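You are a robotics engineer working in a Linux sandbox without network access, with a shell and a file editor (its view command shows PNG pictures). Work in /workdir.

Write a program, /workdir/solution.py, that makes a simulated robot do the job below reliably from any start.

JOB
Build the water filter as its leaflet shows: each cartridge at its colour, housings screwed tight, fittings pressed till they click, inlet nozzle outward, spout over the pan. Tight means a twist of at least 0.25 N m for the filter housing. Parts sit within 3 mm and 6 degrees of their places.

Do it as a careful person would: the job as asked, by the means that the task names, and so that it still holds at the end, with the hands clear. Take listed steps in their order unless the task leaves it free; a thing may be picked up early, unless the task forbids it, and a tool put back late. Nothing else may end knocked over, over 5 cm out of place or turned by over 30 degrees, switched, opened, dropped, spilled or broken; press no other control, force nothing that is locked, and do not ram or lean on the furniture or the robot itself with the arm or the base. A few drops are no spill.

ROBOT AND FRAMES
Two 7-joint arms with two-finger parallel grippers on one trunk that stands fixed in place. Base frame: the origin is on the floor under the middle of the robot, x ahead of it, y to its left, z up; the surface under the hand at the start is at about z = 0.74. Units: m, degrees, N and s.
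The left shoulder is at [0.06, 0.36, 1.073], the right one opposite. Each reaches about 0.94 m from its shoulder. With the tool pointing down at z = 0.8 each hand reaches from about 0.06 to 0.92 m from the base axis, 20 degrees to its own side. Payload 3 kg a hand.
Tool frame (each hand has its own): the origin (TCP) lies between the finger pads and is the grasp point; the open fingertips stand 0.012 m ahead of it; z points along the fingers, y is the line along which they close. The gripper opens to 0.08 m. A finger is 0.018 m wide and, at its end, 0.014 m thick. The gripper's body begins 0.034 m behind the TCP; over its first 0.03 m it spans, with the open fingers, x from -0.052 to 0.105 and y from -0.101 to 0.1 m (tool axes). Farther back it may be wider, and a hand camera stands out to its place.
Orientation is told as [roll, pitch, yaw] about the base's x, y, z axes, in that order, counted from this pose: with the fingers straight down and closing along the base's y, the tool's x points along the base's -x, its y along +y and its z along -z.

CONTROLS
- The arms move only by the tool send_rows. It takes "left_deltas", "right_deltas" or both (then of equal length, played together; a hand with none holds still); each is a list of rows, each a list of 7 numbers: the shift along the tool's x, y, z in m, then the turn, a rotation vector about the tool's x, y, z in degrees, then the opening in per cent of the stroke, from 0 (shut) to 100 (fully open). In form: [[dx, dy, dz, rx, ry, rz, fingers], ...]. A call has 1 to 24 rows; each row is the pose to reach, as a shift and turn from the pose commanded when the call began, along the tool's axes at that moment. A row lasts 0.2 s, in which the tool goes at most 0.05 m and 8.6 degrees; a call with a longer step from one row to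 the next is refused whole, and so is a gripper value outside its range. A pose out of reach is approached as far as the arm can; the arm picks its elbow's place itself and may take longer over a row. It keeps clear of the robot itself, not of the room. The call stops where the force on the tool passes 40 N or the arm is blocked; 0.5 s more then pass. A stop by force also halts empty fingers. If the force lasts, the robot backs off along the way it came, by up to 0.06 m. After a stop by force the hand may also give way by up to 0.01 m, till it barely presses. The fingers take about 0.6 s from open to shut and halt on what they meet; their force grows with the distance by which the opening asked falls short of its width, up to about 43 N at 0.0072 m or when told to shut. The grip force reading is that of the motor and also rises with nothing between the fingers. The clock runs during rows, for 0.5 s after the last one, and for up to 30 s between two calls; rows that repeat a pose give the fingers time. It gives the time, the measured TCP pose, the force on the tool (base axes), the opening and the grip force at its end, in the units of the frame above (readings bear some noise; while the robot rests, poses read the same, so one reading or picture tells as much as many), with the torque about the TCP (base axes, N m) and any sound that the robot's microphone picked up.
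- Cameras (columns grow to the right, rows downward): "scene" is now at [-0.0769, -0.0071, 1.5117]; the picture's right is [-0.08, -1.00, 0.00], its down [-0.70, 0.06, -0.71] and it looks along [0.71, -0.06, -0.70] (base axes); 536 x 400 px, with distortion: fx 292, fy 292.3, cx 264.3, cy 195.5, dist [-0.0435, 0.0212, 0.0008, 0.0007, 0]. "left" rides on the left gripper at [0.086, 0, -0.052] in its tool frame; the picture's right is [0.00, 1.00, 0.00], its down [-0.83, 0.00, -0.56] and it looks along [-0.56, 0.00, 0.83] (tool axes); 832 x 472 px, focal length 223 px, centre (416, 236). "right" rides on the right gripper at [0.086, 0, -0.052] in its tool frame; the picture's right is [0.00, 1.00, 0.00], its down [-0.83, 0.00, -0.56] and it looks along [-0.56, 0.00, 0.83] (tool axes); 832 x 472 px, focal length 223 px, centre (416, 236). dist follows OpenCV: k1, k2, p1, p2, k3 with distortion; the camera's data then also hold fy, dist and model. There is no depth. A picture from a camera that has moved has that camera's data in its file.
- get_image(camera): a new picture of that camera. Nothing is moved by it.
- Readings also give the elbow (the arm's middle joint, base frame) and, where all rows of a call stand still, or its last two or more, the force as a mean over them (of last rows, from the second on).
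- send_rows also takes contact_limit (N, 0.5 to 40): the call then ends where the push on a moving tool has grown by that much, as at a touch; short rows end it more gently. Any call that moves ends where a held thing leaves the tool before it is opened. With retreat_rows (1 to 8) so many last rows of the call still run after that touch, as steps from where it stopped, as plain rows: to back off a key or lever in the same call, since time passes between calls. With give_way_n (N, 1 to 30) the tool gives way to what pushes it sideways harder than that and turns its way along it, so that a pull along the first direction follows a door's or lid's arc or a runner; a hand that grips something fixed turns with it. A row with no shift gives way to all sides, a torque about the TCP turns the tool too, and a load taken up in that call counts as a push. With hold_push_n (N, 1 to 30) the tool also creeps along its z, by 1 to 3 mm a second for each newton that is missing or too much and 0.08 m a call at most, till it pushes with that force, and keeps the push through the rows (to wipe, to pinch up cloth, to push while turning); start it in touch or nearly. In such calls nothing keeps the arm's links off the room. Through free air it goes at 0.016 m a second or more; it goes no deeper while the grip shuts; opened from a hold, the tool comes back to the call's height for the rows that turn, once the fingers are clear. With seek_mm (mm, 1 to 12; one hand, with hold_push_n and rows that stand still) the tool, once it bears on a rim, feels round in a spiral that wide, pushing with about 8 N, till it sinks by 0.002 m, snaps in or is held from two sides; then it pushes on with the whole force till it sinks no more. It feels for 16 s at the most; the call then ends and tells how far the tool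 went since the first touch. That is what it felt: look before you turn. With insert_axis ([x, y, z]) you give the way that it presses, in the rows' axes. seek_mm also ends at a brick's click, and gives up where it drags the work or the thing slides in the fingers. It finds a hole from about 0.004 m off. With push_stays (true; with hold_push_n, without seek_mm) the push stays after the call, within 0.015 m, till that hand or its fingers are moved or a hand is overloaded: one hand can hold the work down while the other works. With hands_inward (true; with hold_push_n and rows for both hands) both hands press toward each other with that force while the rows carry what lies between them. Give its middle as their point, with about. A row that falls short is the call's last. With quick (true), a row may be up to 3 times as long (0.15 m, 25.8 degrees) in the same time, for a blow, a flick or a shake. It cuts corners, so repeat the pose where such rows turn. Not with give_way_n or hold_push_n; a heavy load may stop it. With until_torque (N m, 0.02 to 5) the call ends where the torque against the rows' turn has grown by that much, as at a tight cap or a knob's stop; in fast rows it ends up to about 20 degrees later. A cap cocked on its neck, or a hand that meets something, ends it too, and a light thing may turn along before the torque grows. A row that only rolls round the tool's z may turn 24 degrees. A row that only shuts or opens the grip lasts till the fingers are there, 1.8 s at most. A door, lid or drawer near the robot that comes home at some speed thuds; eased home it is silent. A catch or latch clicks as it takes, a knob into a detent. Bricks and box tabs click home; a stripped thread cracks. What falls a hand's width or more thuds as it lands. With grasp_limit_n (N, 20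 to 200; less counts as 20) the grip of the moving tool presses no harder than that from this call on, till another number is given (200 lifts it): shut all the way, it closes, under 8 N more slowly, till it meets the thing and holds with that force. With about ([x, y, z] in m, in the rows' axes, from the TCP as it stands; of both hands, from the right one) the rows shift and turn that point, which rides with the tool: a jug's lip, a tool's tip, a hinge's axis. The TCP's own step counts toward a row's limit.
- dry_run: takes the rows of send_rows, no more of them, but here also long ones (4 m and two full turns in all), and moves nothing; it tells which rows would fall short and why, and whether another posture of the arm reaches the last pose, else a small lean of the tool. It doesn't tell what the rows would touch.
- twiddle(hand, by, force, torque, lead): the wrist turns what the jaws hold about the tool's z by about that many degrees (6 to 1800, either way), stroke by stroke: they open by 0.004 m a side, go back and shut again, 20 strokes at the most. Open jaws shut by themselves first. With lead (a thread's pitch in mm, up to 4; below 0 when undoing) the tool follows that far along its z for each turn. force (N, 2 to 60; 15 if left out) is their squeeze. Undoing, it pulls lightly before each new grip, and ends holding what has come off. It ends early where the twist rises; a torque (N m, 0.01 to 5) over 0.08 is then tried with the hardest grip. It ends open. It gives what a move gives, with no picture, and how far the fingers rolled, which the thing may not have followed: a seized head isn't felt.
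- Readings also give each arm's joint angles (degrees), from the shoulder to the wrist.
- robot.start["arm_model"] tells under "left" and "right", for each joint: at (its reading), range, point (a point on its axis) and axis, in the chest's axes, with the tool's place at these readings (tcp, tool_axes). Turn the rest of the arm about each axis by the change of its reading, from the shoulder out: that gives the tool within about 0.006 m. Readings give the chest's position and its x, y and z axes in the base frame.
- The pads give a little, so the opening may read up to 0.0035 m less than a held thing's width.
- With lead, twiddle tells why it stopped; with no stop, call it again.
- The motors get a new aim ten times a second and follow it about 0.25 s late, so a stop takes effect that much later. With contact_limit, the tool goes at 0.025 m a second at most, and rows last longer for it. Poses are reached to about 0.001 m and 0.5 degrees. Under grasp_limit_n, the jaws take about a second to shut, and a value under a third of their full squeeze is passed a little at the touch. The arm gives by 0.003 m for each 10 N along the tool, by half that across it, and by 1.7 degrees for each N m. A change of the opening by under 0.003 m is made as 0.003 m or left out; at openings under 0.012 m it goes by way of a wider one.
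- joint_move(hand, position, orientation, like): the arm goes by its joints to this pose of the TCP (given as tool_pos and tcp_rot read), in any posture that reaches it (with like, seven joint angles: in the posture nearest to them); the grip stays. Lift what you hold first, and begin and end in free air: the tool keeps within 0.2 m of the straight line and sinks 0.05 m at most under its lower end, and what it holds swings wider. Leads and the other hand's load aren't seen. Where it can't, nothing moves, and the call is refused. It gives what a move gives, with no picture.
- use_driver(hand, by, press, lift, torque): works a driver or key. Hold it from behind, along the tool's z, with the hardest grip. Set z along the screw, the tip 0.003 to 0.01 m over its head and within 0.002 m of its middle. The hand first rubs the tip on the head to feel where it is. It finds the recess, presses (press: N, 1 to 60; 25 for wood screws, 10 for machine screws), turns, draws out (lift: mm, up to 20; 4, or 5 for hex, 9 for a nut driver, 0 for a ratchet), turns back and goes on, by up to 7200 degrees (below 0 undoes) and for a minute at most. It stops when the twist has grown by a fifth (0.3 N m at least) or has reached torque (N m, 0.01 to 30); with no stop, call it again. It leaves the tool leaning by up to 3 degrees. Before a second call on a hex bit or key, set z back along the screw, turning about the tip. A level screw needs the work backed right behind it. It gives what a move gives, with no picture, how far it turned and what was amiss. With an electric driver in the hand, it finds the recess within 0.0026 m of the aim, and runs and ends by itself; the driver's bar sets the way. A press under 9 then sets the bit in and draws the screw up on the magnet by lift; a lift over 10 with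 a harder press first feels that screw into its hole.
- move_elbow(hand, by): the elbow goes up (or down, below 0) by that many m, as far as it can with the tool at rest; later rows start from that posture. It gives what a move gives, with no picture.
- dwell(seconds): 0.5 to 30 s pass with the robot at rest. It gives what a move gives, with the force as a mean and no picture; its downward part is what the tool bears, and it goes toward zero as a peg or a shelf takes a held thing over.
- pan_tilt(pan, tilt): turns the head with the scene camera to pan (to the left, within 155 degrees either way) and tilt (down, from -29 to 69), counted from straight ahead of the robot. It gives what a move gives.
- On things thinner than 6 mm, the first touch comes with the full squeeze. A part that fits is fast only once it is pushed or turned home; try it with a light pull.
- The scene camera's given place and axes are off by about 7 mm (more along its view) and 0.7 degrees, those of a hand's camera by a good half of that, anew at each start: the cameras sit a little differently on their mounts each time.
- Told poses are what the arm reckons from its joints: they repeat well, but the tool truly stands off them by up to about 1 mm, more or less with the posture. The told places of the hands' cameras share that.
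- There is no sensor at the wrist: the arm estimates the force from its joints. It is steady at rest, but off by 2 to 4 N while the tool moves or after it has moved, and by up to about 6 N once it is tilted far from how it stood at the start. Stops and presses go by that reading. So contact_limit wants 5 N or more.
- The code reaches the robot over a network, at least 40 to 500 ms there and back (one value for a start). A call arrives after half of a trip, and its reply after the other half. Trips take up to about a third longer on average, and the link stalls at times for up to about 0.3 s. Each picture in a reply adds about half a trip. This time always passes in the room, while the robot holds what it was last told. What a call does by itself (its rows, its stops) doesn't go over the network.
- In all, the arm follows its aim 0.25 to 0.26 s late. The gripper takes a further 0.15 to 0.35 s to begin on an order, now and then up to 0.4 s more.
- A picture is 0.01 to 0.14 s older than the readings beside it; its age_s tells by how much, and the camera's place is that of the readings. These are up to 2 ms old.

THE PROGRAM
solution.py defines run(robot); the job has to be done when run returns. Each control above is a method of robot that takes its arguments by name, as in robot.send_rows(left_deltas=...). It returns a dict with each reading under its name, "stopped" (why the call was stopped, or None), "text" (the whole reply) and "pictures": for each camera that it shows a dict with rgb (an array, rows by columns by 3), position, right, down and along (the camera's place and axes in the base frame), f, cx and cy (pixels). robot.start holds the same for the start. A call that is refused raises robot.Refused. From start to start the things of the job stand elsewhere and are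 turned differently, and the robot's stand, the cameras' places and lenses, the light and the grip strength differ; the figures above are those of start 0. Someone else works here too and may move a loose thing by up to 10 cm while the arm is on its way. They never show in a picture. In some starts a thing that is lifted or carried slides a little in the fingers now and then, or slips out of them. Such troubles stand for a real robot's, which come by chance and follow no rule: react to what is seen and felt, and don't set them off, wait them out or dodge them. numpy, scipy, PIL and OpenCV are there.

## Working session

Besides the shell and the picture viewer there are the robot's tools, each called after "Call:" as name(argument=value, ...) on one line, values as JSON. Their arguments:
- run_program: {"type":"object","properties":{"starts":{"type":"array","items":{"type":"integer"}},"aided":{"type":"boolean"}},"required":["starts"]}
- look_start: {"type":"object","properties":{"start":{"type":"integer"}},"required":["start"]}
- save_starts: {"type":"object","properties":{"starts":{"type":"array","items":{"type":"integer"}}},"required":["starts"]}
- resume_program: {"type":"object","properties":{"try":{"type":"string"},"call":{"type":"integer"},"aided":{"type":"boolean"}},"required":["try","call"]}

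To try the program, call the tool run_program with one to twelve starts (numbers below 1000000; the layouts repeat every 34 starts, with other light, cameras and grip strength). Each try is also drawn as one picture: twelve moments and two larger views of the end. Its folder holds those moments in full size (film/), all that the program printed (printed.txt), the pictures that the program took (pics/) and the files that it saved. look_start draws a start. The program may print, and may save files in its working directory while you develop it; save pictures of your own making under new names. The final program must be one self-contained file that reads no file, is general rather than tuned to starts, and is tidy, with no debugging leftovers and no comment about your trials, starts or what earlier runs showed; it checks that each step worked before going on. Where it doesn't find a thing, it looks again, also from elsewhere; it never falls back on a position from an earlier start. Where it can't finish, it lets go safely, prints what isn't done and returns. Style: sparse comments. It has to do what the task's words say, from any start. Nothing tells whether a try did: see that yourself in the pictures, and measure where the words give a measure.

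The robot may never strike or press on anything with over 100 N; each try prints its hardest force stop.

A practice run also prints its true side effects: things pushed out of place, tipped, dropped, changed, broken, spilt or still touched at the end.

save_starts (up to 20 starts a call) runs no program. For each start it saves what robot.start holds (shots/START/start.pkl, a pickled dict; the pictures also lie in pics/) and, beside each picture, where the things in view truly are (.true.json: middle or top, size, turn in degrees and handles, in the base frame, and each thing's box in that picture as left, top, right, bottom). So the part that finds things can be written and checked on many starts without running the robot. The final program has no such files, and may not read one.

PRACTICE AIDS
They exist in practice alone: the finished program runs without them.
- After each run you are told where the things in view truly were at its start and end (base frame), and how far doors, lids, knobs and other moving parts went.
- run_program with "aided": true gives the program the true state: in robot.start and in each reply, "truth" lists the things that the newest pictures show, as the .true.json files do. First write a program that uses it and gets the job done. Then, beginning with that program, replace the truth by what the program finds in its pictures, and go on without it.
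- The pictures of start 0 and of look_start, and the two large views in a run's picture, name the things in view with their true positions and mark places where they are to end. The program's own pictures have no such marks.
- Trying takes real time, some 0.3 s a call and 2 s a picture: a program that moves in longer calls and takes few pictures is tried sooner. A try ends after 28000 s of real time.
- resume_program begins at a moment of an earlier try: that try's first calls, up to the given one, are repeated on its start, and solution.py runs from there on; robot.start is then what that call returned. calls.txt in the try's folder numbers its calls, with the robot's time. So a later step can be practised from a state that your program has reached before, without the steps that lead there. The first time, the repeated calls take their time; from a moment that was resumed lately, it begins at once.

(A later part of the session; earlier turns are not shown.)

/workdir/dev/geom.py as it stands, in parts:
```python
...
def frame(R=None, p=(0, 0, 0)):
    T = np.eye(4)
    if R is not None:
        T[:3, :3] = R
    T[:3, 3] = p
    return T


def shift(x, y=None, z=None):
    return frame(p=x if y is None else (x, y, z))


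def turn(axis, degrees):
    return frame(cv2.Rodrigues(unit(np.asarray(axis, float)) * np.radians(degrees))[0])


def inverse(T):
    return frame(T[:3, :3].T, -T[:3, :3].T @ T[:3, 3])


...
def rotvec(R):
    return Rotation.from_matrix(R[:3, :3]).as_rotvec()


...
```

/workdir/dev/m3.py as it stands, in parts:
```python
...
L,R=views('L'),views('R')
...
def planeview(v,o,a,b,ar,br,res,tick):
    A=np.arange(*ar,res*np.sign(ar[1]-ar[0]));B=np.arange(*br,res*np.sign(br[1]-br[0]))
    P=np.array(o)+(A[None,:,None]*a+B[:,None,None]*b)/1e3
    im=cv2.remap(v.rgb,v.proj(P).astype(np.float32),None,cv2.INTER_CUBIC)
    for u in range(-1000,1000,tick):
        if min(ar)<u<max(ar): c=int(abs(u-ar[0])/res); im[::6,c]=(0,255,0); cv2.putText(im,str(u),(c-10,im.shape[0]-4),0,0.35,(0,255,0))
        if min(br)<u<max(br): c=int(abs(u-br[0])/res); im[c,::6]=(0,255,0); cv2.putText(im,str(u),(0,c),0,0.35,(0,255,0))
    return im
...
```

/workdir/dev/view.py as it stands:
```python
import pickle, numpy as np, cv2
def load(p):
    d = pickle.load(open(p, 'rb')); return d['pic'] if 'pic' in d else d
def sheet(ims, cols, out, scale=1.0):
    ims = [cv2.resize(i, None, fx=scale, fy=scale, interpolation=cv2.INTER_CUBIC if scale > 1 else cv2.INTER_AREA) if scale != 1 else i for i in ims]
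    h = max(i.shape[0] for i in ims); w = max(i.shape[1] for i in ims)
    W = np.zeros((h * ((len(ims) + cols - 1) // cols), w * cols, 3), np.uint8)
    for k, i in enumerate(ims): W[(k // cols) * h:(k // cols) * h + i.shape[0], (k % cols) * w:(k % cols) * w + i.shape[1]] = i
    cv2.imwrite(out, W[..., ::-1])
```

View /tmp/a.png

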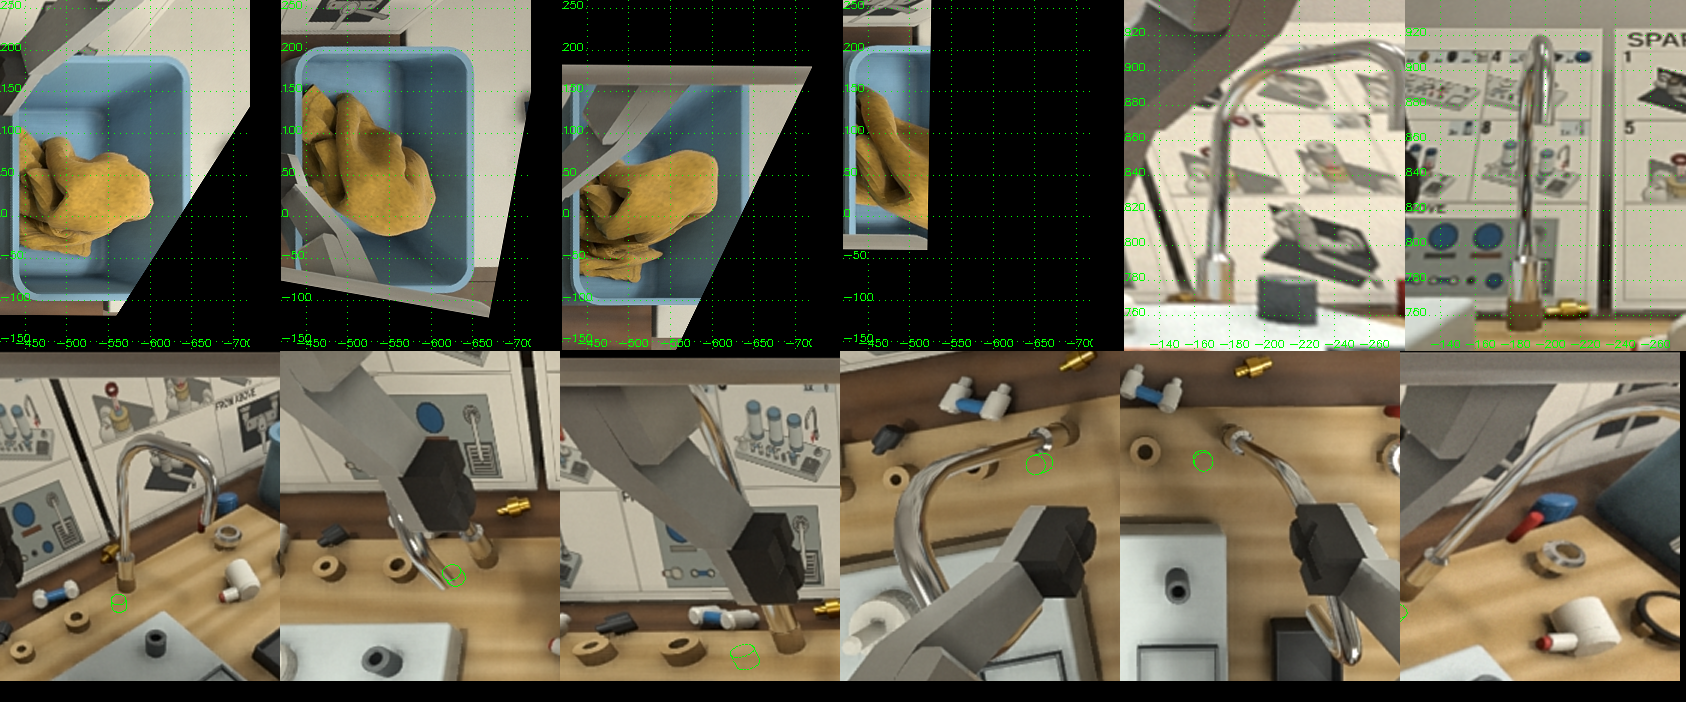

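```bash
cd /workdir
cd dev; cat > arm0.py <<'EOF'
DOWN = frame(np.diag([-1.0, 1.0, -1.0]))

class Arm:
    def __init__(self, robot, side):
        self.robot, self.side = robot, side
        self.opening = 0.08
        self.read(robot.start)
        self.aim = self.pose

    def read(self, reply):
        self.reply = reply
        R = Rotation.from_euler('xyz', reply[self.side + '_tcp_rot'], degrees=True).as_matrix()
        self.pose = frame(R, reply[self.side + '_tool_pos']) @ DOWN
        self.gap = reply[self.side + '_finger_gap']
        self.force = np.array(reply[self.side + '_contact_force'])
        self.q = np.array(reply[self.side + '_joint angles'])
        return reply

    def send(self, poses, **options):
        for k in range(0, len(poses), 24):
            steps = [inverse(self.aim) @ T for T in poses[k:k + 24]]
            rows = [[*map(float, S[:3, 3]), *map(float, np.degrees(rotvec(S))), float(np.clip(self.opening / 0.0008, 0, 100))] for S in steps]
            reply = self.read(self.robot.send_rows(**{self.side + '_deltas': rows}, **options))
            self.aim = poses[k:k + 24][-1]
            if reply['stopped'] or 'out of reach' in reply['text'] or 'hold_push_n' in options:
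                self.aim = self.pose
                break
        return reply

    def move(self, *goals, step=0.04, **options):
        poses, a = [], self.aim
        for b in goals:
            d, w = b[:3, 3] - a[:3, 3], rotvec(inverse(a) @ b)
            n = int(np.ceil(max(np.linalg.norm(d) / step, np.degrees(np.linalg.norm(w)) / 7, 1)))
            poses += [shift(d * k / n) @ a @ frame(Rotation.from_rotvec(w * k / n).as_matrix()) for k in range(1, n + 1)]
            a = b
        return self.send(poses, **options)

    def grip(self, opening, **o):
        self.opening = opening
        return self.send([self.aim], **o)

    def rest(self, s=0.5):
        return self.read(self.robot.dwell(seconds=s))

    def log(self, tag):
        r = self.reply; s = self.side
        keep = [l for l in r['text'].split('\n') if not (l.startswith(('left_', 'right_', 'chest', 'head', 'time_s')) or 'joints allow' in l)]
        LOG.write(f"{tag}: t={r['time_s']} p={r[s+'_tool_pos']} rot={r[s+'_tcp_rot']} F={r[s+'_contact_force']} M={r[s+'_ft_torque']} gap={self.gap} gf={r[s+'_grip_force']} q={self.q.round().astype(int).tolist()} {keep}\n"); LOG.flush()

    def pic(self, name):
        r = self.robot.get_image(camera=self.side)
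        pickle.dump({'pic': r['pictures'][self.side], 'truth': r.get('truth'), 'pose': self.pose, 'gap': self.gap}, open(name + '.pkl', 'wb'))
        return r

import pickle
LOG = open('log.txt', 'w')

def tool(p, yaw=0, pitch=0, heading=None):
    """yaw about z; pitch>0 raises the camera side"""
    return shift(p) @ turn(Z, yaw) @ turn(Y, pitch) @ DOWN

def travel(A, p, yaw, pitch, z=1.0):
    y0 = getattr(A, 'yaw', 0); p0 = getattr(A, 'pitch', 0); a = A.aim[:3, 3].copy(); b = np.array(p, float)
    top = lambda q: np.array([q[0], q[1], max(z, q[2])])
    G = [shift(top(a) - a) @ A.aim] + [tool(top(a) + (top(b) - top(a)) * t, y0 + (yaw - y0) * t, p0 + (pitch - p0) * t) for t in (0.25, 0.5, 0.75, 1)] + [tool(b, yaw, pitch)]
    A.yaw, A.pitch = yaw, pitch
    return A.move(*G)

def look(A, target, dist, yaw, tilt, name, z=0.85):
    T = tool((0, 0, 0), yaw, 34.26 - tilt)
    p = np.array(target) - T[:3, :3] @ (np.array([-0.563, 0, 0.8265]) * dist + [0.086, 0, -0.052])
    travel(A, p, yaw, 34.26 - tilt, z); A.rest(); A.pic(name)
EOF
cat > build0.sh <<'EOF'
#!/bin/bash
cd /workdir/dev; cat geom.py arm0.py $1 > ../solution.py
EOF
chmod +x build0.sh
cat > m5.py <<'EOF'
from m3 import *
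a=planeview(L[18],[0,0,0.756],Y,X,(70,-150),(860,750),0.3,20)
b=planeview(R[14],[0,0,0.752],Y,X,(-170,-420),(860,750),0.3,20)
c=planeview(R[3],[0,0,0.76],Y,X,(-170,-420),(750,640),0.3,20)
d=planeview(R[2],[0.6275+0.16,-0.185,0],X,Z,(-140,80),(940,740),0.5,20)
sheet([a,b,d,c],2,'/tmp/a.png')
EOF
python3 m5.py
```

```text
(no output)
```

View /tmp/a.png

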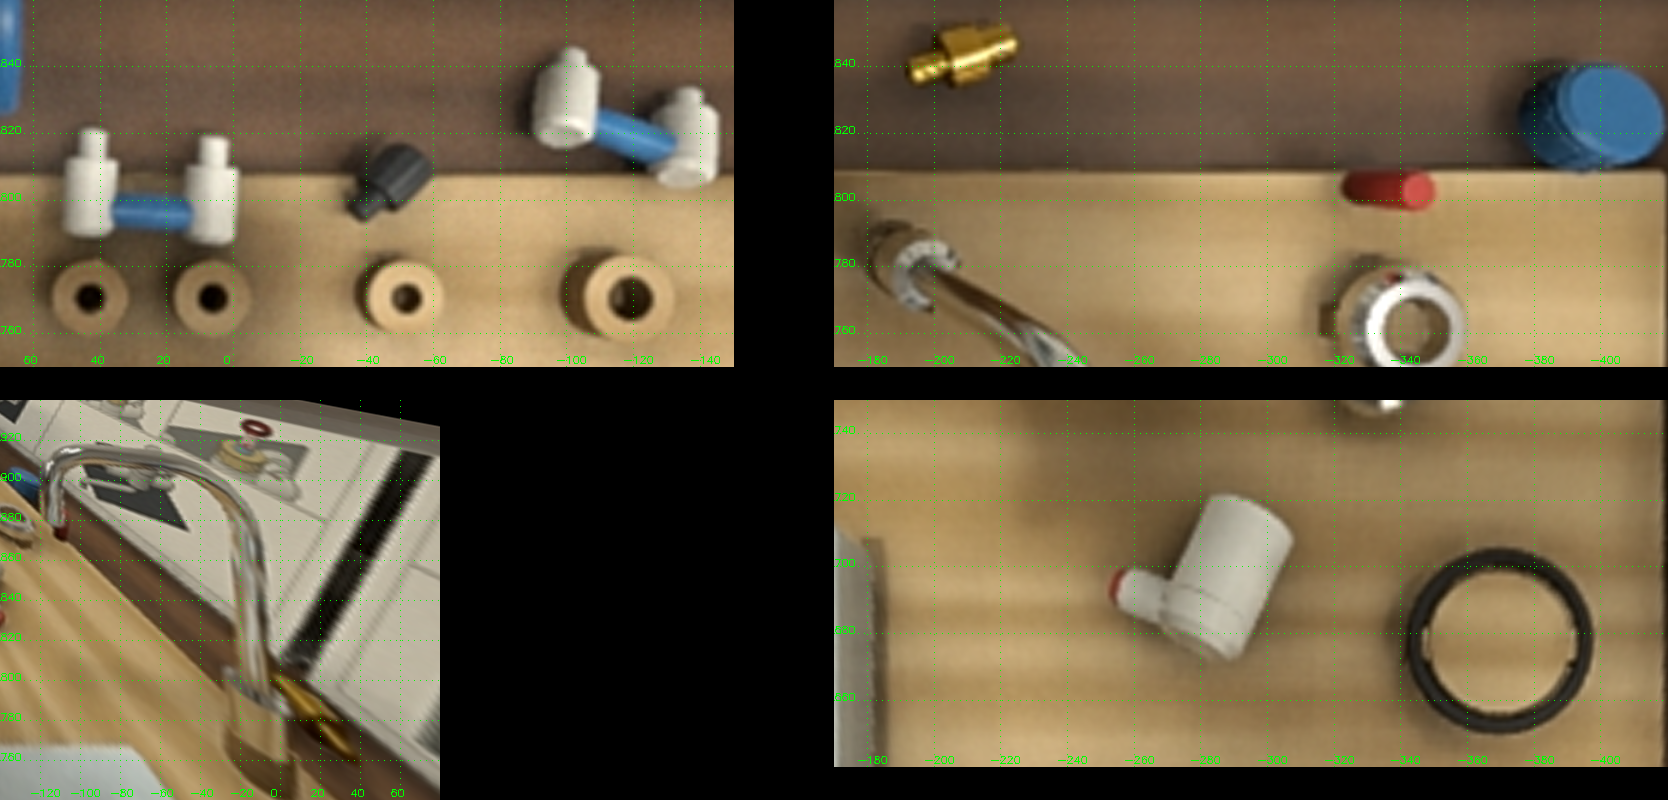

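```bash
cd /workdir/dev; cat > e1.py <<'EOF'

def transfer(A, name, p, yaw, pitch, op, dest, yaw2, dz):
    A.opening = op
    travel(A, np.array(p) + [0, 0, 0.06], yaw, pitch); A.rest(); A.pic(name + '_pre')
    A.move(tool(p, yaw, pitch), step=0.01, contact_limit=8); A.log(name + ' down')
    A.grip(0); A.log(name + ' grip')
    travel(A, [*dest, 0.85], yaw2, pitch); A.rest(); A.log(name + ' held'); A.pic(name + '_held')
    A.move(tool([*dest, p[2] + dz + 0.01], yaw2, pitch)); A.move(tool([*dest, p[2] + dz], yaw2, pitch), step=0.005, contact_limit=6); A.log(name + ' set')
    A.grip(op); A.move(tool([*dest, 0.85], yaw2, pitch)); A.opening = 0.08
    for k, (y, t) in enumerate([(0, 10), (60, 50), (-60, 50), (0, 60)]):
        look(A, [*dest, 0.75], 0.135, y, t, f'{name}_{k}')

def run(robot):
    L, R = Arm(robot, 'left'), Arm(robot, 'right')
    travel(R, [0.35, -0.45, 1.05], 0, 0)
    transfer(L, 'link', [0.797, 0.0245, 0.764], -184, 20, 0.066, (0.42, 0.25), -60, -0.009)
    travel(L, [0.35, 0.45, 1.05], 0, 0)
    transfer(R, 'stopper', [0.803, -0.047, 0.764], 139, 25, 0.03, (0.42, 0.05), 40, -0.009)
    transfer(R, 'elbow', [0.703, -0.290, 0.764], -25, 0, 0.045, (0.42, -0.08), 0, -0.009)
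    transfer(R, 'knob', [0.825, -0.387, 0.758], 180, 25, 0.045, (0.42, -0.34), 60, 0)
    for k, (tg, d, y, t) in enumerate([((0.74, -0.187, 0.86), 0.2, 80, 60), ((0.74, -0.187, 0.86), 0.2, 45, 60), ((0.76, -0.187, 0.8), 0.22, 30, 50), ((0.763, -0.335, 0.76), 0.15, 20, 55), ((0.678, -0.37, 0.76), 0.14, 0, 60), ((0.6, -0.25, 0.76), 0.14, 0, 40)]):
        look(R, tg, d, y, t, f'misc{k}', z=1.0)
EOF
./build0.sh e1.py
```

```text
(no output)
```

Call:
run_program(starts=[1], aided=true)

```text
start 1: the program ran to its end; ended at 229 s after 121 calls; force stops 1, the hardest at 40 N; side effects: none; picture: runs/006_start1/film.png
truly, at the start (base frame, m): sealing ring middle [0.583, 0.335, 0.76], turned -90.0 degrees; sediment cartridge middle [0.668, 0.32, 0.796], turned -172.0 degrees; sealing ring middle [0.583, 0.245, 0.76], turned -90.0 degrees; carbon cartridge middle [0.668, 0.224, 0.796], turned -90.0 degrees; sealing ring middle [0.678, -0.37, 0.76], turned -90.0 degrees; mineral cartridge middle [0.727, 0.38, 0.796], turned 10.0 degrees; inlet sieve middle [0.803, -0.33, 0.762], turned -160.0 degrees; drip pan middle [0.593, -0.25, 0.758], turned -90.0 degrees; drip grid middle [0.431, -0.213, 0.752], turned -154.0 degrees; spout collar middle [0.763, -0.335, 0.762], turned -90.0 degrees; filter housing middle [0.811, 0.35, 0.774], turned -103.0 degrees; filter housing middle [0.807, 0.269, 0.776], turned 0.0 degrees; filter housing middle [0.852, 0.126, 0.767], turned 0.0 degrees; link tube middle [0.826, -0.121, 0.751], turned -111.0 degrees; link tube middle [0.804, 0.025, 0.756], turned -94.0 degrees; inlet elbow middle [0.699, -0.279, 0.76], turned -115.0 degrees
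truly, at the end (base frame, m): sealing ring middle [0.583, 0.335, 0.76], turned -90.0 degrees; sediment cartridge middle [0.668, 0.32, 0.796], turned -172.0 degrees; sealing ring middle [0.583, 0.245, 0.76], turned -90.0 degrees; carbon cartridge middle [0.668, 0.224, 0.796], turned -90.0 degrees; sealing ring middle [0.678, -0.37, 0.76], turned -90.0 degrees; mineral cartridge middle [0.727, 0.38, 0.796], turned 10.0 degrees; inlet sieve middle [0.803, -0.33, 0.762], turned -160.0 degrees; drip pan middle [0.593, -0.25, 0.758], turned -90.0 degrees; drip grid middle [0.431, -0.213, 0.752], turned -154.0 degrees; spout collar middle [0.763, -0.335, 0.762], turned -90.0 degrees; filter housing middle [0.811, 0.35, 0.774], turned -103.0 degrees; filter housing middle [0.807, 0.269, 0.776], turned 0.0 degrees; filter housing middle [0.852, 0.126, 0.767], turned 0.0 degrees; link tube middle [0.826, -0.121, 0.751], turned -111.0 degrees; link tube middle [0.417, 0.256, 0.747], turned 29.0 degrees; inlet elbow middle [0.699, -0.279, 0.76], turned -115.0 degrees
```

```bash
cd /workdir/dev; D=$(ls -d ../runs/*_start1 | tail -1); cut -c1-260 $D/log.txt; python3 -c "
from view import *
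D='$D/'
ims=[]
for n in ['link','stopper','elbow','knob']:
    ims.append(load(D+n+'_held.pkl')['rgb'][240:420,326:506][::-1,::-1])
    for k in range(4): ims.append(load(D+f'{n}_{k}.pkl')['rgb'][176:296,356:476][::-1,::-1].repeat(3,0).repeat(3,1)[::2,::2])
sheet(ims,5,'/tmp/a.png',1.6)
"
```

```text
link down: t=15.5 p=[0.797, 0.0241, 0.7644] rot=[-0.2, 20.0, 176.0] F=[-0.7, -2.4, 2.7] M=[0.3, 0.16, 0.15] gap=0.0661 gf=0.0 q=[14, 67, 16, 65, -38, 34, -137] []
link grip: t=17.3 p=[0.7971, 0.0242, 0.7642] rot=[-0.2, 20.0, 175.9] F=[-0.9, -2.3, 2.4] M=[0.29, 0.11, 0.12] gap=0.0499 gf=31.9 q=[14, 67, 16, 65, -38, 34, -137] []
link held: t=25.7 p=[0.4204, 0.2497, 0.8499] rot=[0.1, 19.8, -60.2] F=[-0.3, 0.1, 0.4] M=[0.0, 0.03, 0.05] gap=0.0499 gf=31.6 q=[9, 5, 12, 150, -20, 43, -23] []
link set: t=28.6 p=[0.4204, 0.2499, 0.7553] rot=[0.0, 20.1, -60.1] F=[0.5, -0.2, 3.1] M=[-0.12, 0.14, 0.03] gap=0.0499 gf=31.2 q=[11, 22, 7, 146, -32, 32, -12] []
stopper down: t=73.4 p=[0.8031, -0.0475, 0.7642] rot=[-0.1, 25.0, 139.1] F=[0.3, 1.4, 2.3] M=[0.05, 0.21, 0.09] gap=0.0296 gf=0.4 q=[25, 70, 3, 54, -34, 50, -92] []
stopper grip: t=74.7 p=[0.8031, -0.0475, 0.7642] rot=[-0.1, 25.0, 139.1] F=[0.5, 1.6, 0.1] M=[0.08, 0.17, 0.1] gap=0.0151 gf=32.3 q=[25, 70, 3, 54, -34, 50, -92] []
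stopper held: t=80.0 p=[0.5436, 0.0185, 1.0003] rot=[0.0, 25.1, 72.0] F=[0.6, -0.1, -0.3] M=[0.29, 0.16, 0.04] gap=0.0 gf=24.7 q=[39, 29, 4, 86, -14, 87, -26] []
stopper set: t=83.5 p=[0.4203, 0.0503, 0.755] rot=[-0.1, 25.1, 40.0] F=[-1.4, -0.3, 0.3] M=[0.17, 0.0, 0.2] gap=0.0 gf=24.9 q=[42, 42, 6, 105, -1, 58, 8] []
elbow down: t=115.3 p=[0.7029, -0.2905, 0.8698] rot=[0.6, -0.1, -24.7] F=[-0.5, -0.5, -0.4] M=[0.2, 0.11, -0.05] gap=0.0447 gf=0.1 q=[47, 42, -46, 103, 39, 51, 7] ['stops so far: 1, the hardest at 40 N', "stopped in row 2 (right hand): the force on the tool ch
elbow grip: t=117.0 p=[0.7038, -0.2908, 0.8708] rot=[0.3, 0.3, -25.0] F=[-1.0, -0.4, 0.8] M=[0.34, -0.05, 0.0] gap=0.0 gf=25.1 q=[47, 43, -46, 103, 39, 52, 8] ['stops so far: 1, the hardest at 40 N']
elbow held: t=122.8 p=[0.4217, -0.0782, 0.8507] rot=[-0.6, 0.6, -0.3] F=[-0.7, -0.6, -0.7] M=[0.33, 0.01, 0.1] gap=0.0 gf=24.9 q=[90, 15, -48, 144, 24, 29, 21] ['stops so far: 1, the hardest at 40 N']
elbow set: t=125.6 p=[0.4201, -0.0789, 0.7555] rot=[-0.6, 0.6, -0.4] F=[1.3, -2.0, -0.5] M=[0.35, 0.19, -0.02] gap=0.0 gf=24.6 q=[73, 30, -28, 139, 45, 20, 6] ['stops so far: 1, the hardest at 40 N']
knob down: t=161.6 p=[0.8244, -0.3877, 0.7941] rot=[1.0, 24.1, 179.9] F=[0.5, -0.4, -0.8] M=[0.34, 0.04, -0.05] gap=0.0449 gf=0.1 q=[142, -66, -136, 84, -72, 32, -142] ['stops so far: 1, the hardest at 40 N', "stopped in row 4 (right hand): the force on the to
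knob grip: t=163.3 p=[0.8243, -0.3882, 0.7943] rot=[0.8, 24.0, 179.8] F=[1.4, -0.5, 0.1] M=[0.12, 0.11, 0.02] gap=0.0 gf=24.4 q=[142, -66, -136, 84, -72, 32, -143] ['stops so far: 1, the hardest at 40 N']
knob held: t=172.0 p=[0.4189, -0.3422, 0.8477] rot=[0.1, 24.4, 60.2] F=[-0.8, -0.2, -1.8] M=[0.15, 0.22, 0.15] gap=0.0 gf=25.1 q=[90, 16, -77, 153, -5, 40, -45] ['stops so far: 1, the hardest at 40 N']
knob set: t=174.9 p=[0.4191, -0.3415, 0.7553] rot=[0.1, 24.5, 60.2] F=[-0.4, 0.2, 0.5] M=[0.12, 0.21, 0.12] gap=0.0 gf=24.9 q=[62, 31, -44, 150, 12, 26, -53] ['stops so far: 1, the hardest at 40 N']
```

View /tmp/a.png

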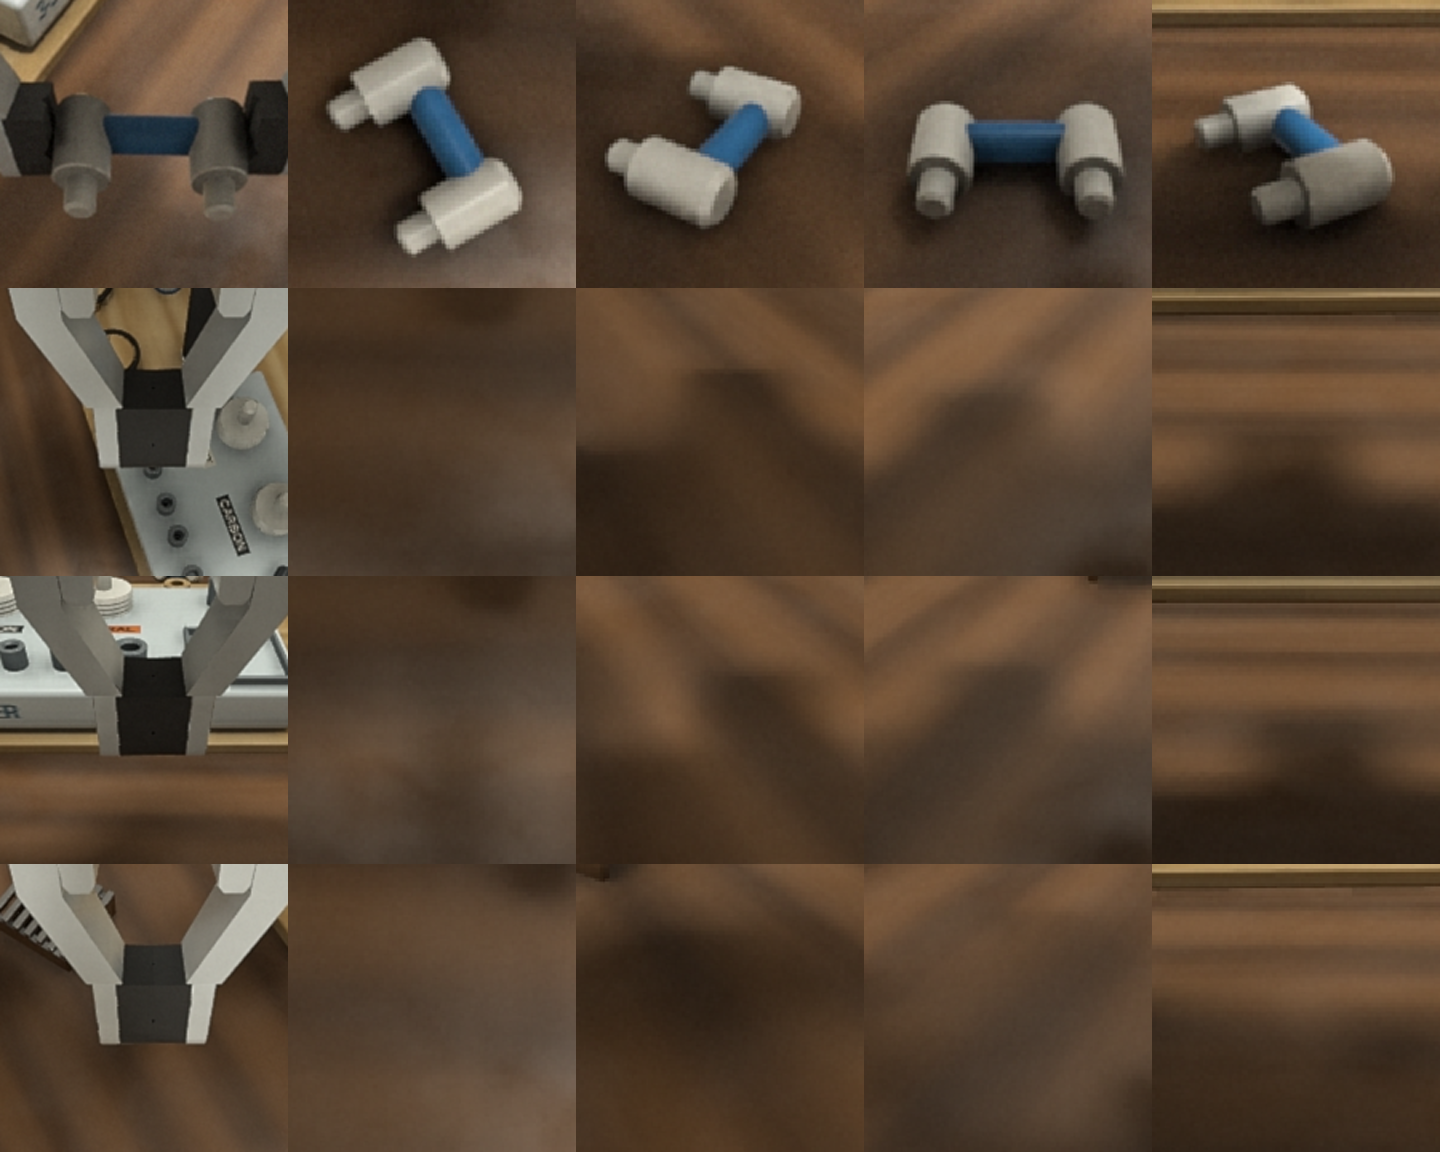

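```bash
cd /workdir && ls -la . dev runs && cat dev/geom.py
```

```text
.:
total 48
drwxr-xr-x  7 agent agent  4096 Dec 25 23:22 .
drwxr-xr-x 22 root  root   4096 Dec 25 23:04 ..
drwxr-xr-x  2 agent agent  4096 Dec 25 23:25 dev
drwxr-xr-x  2 agent agent  4096 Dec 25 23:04 pics
drwxr-xr-x 19 agent agent  4096 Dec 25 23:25 runs
drwxr-xr-x 22 agent agent  4096 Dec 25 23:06 shots
-rw-r--r--  1 agent agent 12691 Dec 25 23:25 solution.py
drwxr-xr-x  3 agent agent  4096 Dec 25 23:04 start0

dev:
total 76
drwxr-xr-x 2 agent agent 4096 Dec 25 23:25 .
drwxr-xr-x 7 agent agent 4096 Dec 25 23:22 ..
-rw-r--r-- 1 agent agent 3461 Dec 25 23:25 arm0.py
-rw-r--r-- 1 agent agent 2730 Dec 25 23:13 ba.py
-rw-r--r-- 1 agent agent 1919 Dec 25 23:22 base.py
-rwxr-xr-x 1 agent agent   69 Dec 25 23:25 build0.sh
-rw-r--r-- 1 agent agent  228 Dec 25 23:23 d1L.pkl
-rw-r--r-- 1 agent agent  228 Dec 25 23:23 d1R.pkl
-rw-r--r-- 1 agent agent 1564 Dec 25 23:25 e1.py
-rw-r--r-- 1 agent agent 7666 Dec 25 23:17 geom.py
-rw-r--r-- 1 agent agent 2065 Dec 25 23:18 m1.py
-rw-r--r-- 1 agent agent  537 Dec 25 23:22 m2.py
-rw-r--r-- 1 agent agent 2407 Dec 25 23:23 m3.py
-rw-r--r-- 1 agent agent  567 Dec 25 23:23 m4.py
-rw-r--r-- 1 agent agent  309 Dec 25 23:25 m5.py
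-rw-r--r-- 1 agent agent 4211 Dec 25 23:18 meas.py
-rw-r--r-- 1 agent agent  619 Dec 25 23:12 view.py

runs:
total 76
drwxr-xr-x 19 agent agent 4096 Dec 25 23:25 .
drwxr-xr-x  7 agent agent 4096 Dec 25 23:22 ..
drwxr-xr-x  4 agent agent 4096 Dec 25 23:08 002_start0
drwxr-xr-x  4 agent agent 4096 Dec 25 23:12 003_start1
drwxr-xr-x  4 agent agent 4096 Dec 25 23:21 004_start2
drwxr-xr-x  4 agent agent 4096 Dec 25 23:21 004_start3
drwxr-xr-x  4 agent agent 4096 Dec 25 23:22 005_start0
drwxr-xr-x  4 agent agent 4096 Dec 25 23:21 005_start1
drwxr-xr-x  4 agent agent 4096 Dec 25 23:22 005_start10
drwxr-xr-x  4 agent agent 4096 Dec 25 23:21 005_start11
drwxr-xr-x  4 agent agent 4096 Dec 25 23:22 005_start14
drwxr-xr-x  4 agent agent 4096 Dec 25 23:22 005_start15
drwxr-xr-x  4 agent agent 4096 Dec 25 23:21 005_start4
drwxr-xr-x  4 agent agent 4096 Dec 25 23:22 005_start5
drwxr-xr-x  4 agent agent 4096 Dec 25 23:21 005_start6
drwxr-xr-x  4 agent agent 4096 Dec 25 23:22 005_start7
drwxr-xr-x  4 agent agent 4096 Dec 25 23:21 005_start8
drwxr-xr-x  4 agent agent 4096 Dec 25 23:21 005_start9
drwxr-xr-x  4 agent agent 4096 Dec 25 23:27 006_start1
import itertools

import cv2
import numpy as np
from scipy.spatial.transform import Rotation

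X, Y, Z = np.eye(3)


def unit(v):
    return v / (np.linalg.norm(v, axis=-1, keepdims=True) + 1e-12)


def frame(R=None, p=(0, 0, 0)):
    T = np.eye(4)
    if R is not None:
        T[:3, :3] = R
    T[:3, 3] = p
    return T


def shift(x, y=None, z=None):
    return frame(p=x if y is None else (x, y, z))


def turn(axis, degrees):
    return frame(cv2.Rodrigues(unit(np.asarray(axis, float)) * np.radians(degrees))[0])


def inverse(T):
    return frame(T[:3, :3].T, -T[:3, :3].T @ T[:3, 3])


def apply(T, points):
    return np.asarray(points) @ T[:3, :3].T + T[:3, 3]


def rotvec(R):
    return Rotation.from_matrix(R[:3, :3]).as_rotvec()


def angle(a, b):
    return np.degrees(np.arccos(np.clip(unit(a) @ unit(b), -1, 1)))


def swing(a, b):
    """The smallest turn that takes direction a to direction b."""
    axis = np.cross(a, b)
    if np.linalg.norm(axis) < 1e-9:
        axis = np.cross(a, X if abs(a[0]) < 0.9 else Y)
    return turn(axis, angle(a, b))


def about(point, T):
    return shift(point) @ T @ shift(-np.asarray(point))


def rod(a, b, diameter, colour='', bore=0.0):
    """A cylinder between two points, all in mm."""
    a, b = np.array(a) / 1e3, np.array(b) / 1e3
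    half = (diameter / 2e3, diameter / 2e3, np.linalg.norm(b - a) / 2)
    return shift((a + b) / 2) @ swing(Z, unit(b - a)), half, True, bore / 2e3, colour


def post(z0, z1, diameter, colour='', bore=0.0, at=(0, 0)):
    return rod((*at, z0), (*at, z1), diameter, colour, bore)


def block(xs, ys, zs, colour='', pose=np.eye(4)):
    """A box between bounds in mm."""
    bounds = np.array([xs, ys, zs]) / 1e3
    return pose @ shift(bounds.mean(1)), tuple(abs(bounds[:, 1] - bounds[:, 0]) / 2), False, 0.0, colour


class Shape:
    """A union of boxes and (hollow) cylinders."""

    def __init__(self, *solids):
        self.solids = solids
        T, half, is_round, bore, colour = zip(*solids)
        self.R, self.p = np.array(T)[:, :3, :3], np.array(T)[:, :3, 3]
        self.half, self.round, self.bore = np.array(half), np.array(is_round), np.array(bore)
        self.colour = np.array(colour)
        self.cache = {}

    def placed(self, T):
        return [(T @ solid[0], *solid[1:]) for solid in self.solids]

    def local(self, points, pick=slice(None)):
        return (points[None] - self.p[pick, None]) @ self.R[pick]

    def distances(self, points, pick=slice(None)):
        """Signed distance of each point (columns) to each solid (rows)."""
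        q = self.local(points, pick)
        d = np.abs(q) - self.half[pick, None]
        is_round, bore = self.round[pick], self.bore[pick]
        radius = np.hypot(q[is_round, :, 0], q[is_round, :, 1])
        inner = np.where(bore[is_round] > 0, bore[is_round], -1)[:, None]
        d[is_round, :, 0] = np.maximum(radius - self.half[pick][is_round, :1], inner - radius)
        d[is_round, :, 1] = -1
        return np.sqrt((np.maximum(d, 0) ** 2).sum(2)) + np.minimum(d.max(2), 0)

    def gap(self, points, cap=0.03):
        """Least distance of the points to the shape, capped."""
        lo, hi = points.min(0), points.max(0)
        near = self.distances(((lo + hi) / 2)[None])[:, 0] < np.linalg.norm(hi - lo) / 2 + cap
        return min(cap, self.distances(points, near).min()) if near.any() else cap

    def cast(self, eye, rays, shrink=0.0):
        """Where rays from the eye first meet the shape: (multiple of the ray, solid)."""
        o, d = self.local(eye[None]), rays[None] @ self.R + 1e-12
        half = self.half[:, None] - shrink
        a, b = (-half - o) / d, (half - o) / d
        enter, leave = np.minimum(a, b).max(2), np.maximum(a, b).min(2)
        dd = (d[..., :2] ** 2).sum(2)
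        mid = -(o[..., :2] * d[..., :2]).sum(2) / dd
        off = (o[..., :2] ** 2).sum(2) - mid ** 2 * dd
        outer = np.sqrt(np.maximum(half[..., 0] ** 2 - off, 0) / dd)
        inner = np.sqrt(np.maximum(np.where(self.bore > 0, self.bore + shrink, 0)[:, None] ** 2 - off, 0) / dd)
        is_round = self.round[:, None]
        enter = np.where(is_round, np.maximum(enter, mid - outer), enter)
        leave = np.where(is_round, np.minimum(leave, mid + outer), leave)
        enter = np.where(is_round & (np.abs(enter - mid) < inner), mid + inner, enter)
        enter = np.where((enter < leave) & (enter > 0), enter, np.inf)
        first = enter.min(0)
        return first, np.where(np.isfinite(first), enter.argmin(0), -1)

    def creases(self, step):
        """Points along the sharp edges, with their directions."""
        if ('creases', step) not in self.cache:
            points, along = [], []
            for T, half, is_round, bore, _ in self.solids:
                if is_round:
                    for radius, side in itertools.product((half[0], bore) if bore else half[:1], (-1, 1)):
                        a = np.linspace(0, 2 * np.pi, max(12, int(2 * np.pi * radius / step)), endpoint=False)
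                        points.append(apply(T, np.c_[radius * np.cos(a), radius * np.sin(a), a * 0 + side * half[2]]))
                        along.append(np.c_[-np.sin(a), np.cos(a), a * 0] @ T[:3, :3].T)
                    continue
                for k, u, v in itertools.product(range(3), (-1, 1), (-1, 1)):
                    t = spread(half[k], step)
                    points.append(apply(T, np.roll(np.c_[t, t * 0 + u, t * 0 + v], k, 1) * half))
                    along.append(np.tile(T[:3, k], (len(t), 1)))
            self.cache['creases', step] = np.vstack(points), np.vstack(along)
        return self.cache['creases', step]

    def outline(self, eye, step):
        """Creases and cylinder silhouettes as seen from the eye, hidden ones too."""
        points, along = ([x] for x in self.creases(step))
        for (T, half, is_round, _, _), o in zip(self.solids, self.local(eye[None])[:, 0]):
            if is_round and np.hypot(o[0], o[1]) > half[0]:
                t = spread(half[2], step)
                for side in (-1, 1):
                    a = np.arctan2(o[1], o[0]) + side * np.arccos(half[0] / np.hypot(o[0], o[1]))
                    points.append(apply(T, np.c_[t * 0 + np.cos(a), t * 0 + np.sin(a), t] * half))
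                    along.append(np.tile(T[:3, 2], (len(t), 1)))
        return np.vstack(points), np.vstack(along)

    def skin(self, step):
        """Points on the outer surface, with the solid that each belongs to."""
        if ('skin', step) not in self.cache:
            points, owner = [], []
            for i, (T, half, is_round, bore, _) in enumerate(self.solids):
                x, y, z = (np.linspace(-1, 1, int(np.ceil(2 * h / step)) + 1) for h in half)
                if is_round:
                    rings = [(1, t) for t in z] + [(r, t) for t in (-1, 1) for r in x if bore / half[0] <= r < 1]
                    q = np.array([(r * np.cos(a), r * np.sin(a), t) for r, t in rings for a in
                                  np.linspace(0, 2 * np.pi, int(2 * np.pi * r * half[0] / step) + 2, endpoint=False)])
                else:
                    q = np.stack(np.meshgrid(x, y, z), -1).reshape(-1, 3)
                    q = q[np.abs(q).max(1) == 1]
                points.append(apply(T, q * half))
                owner.append(np.full(len(q), i))
            points, owner = np.vstack(points), np.concatenate(owner)
            outside = self.distances(points).min(0) > -1e-4
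            self.cache['skin', step] = points[outside], owner[outside]
        return self.cache['skin', step]


def spread(half, step):
    n = max(1, int(2 * half / step))
    return (np.arange(n) + 0.5) / n * 2 - 1
```

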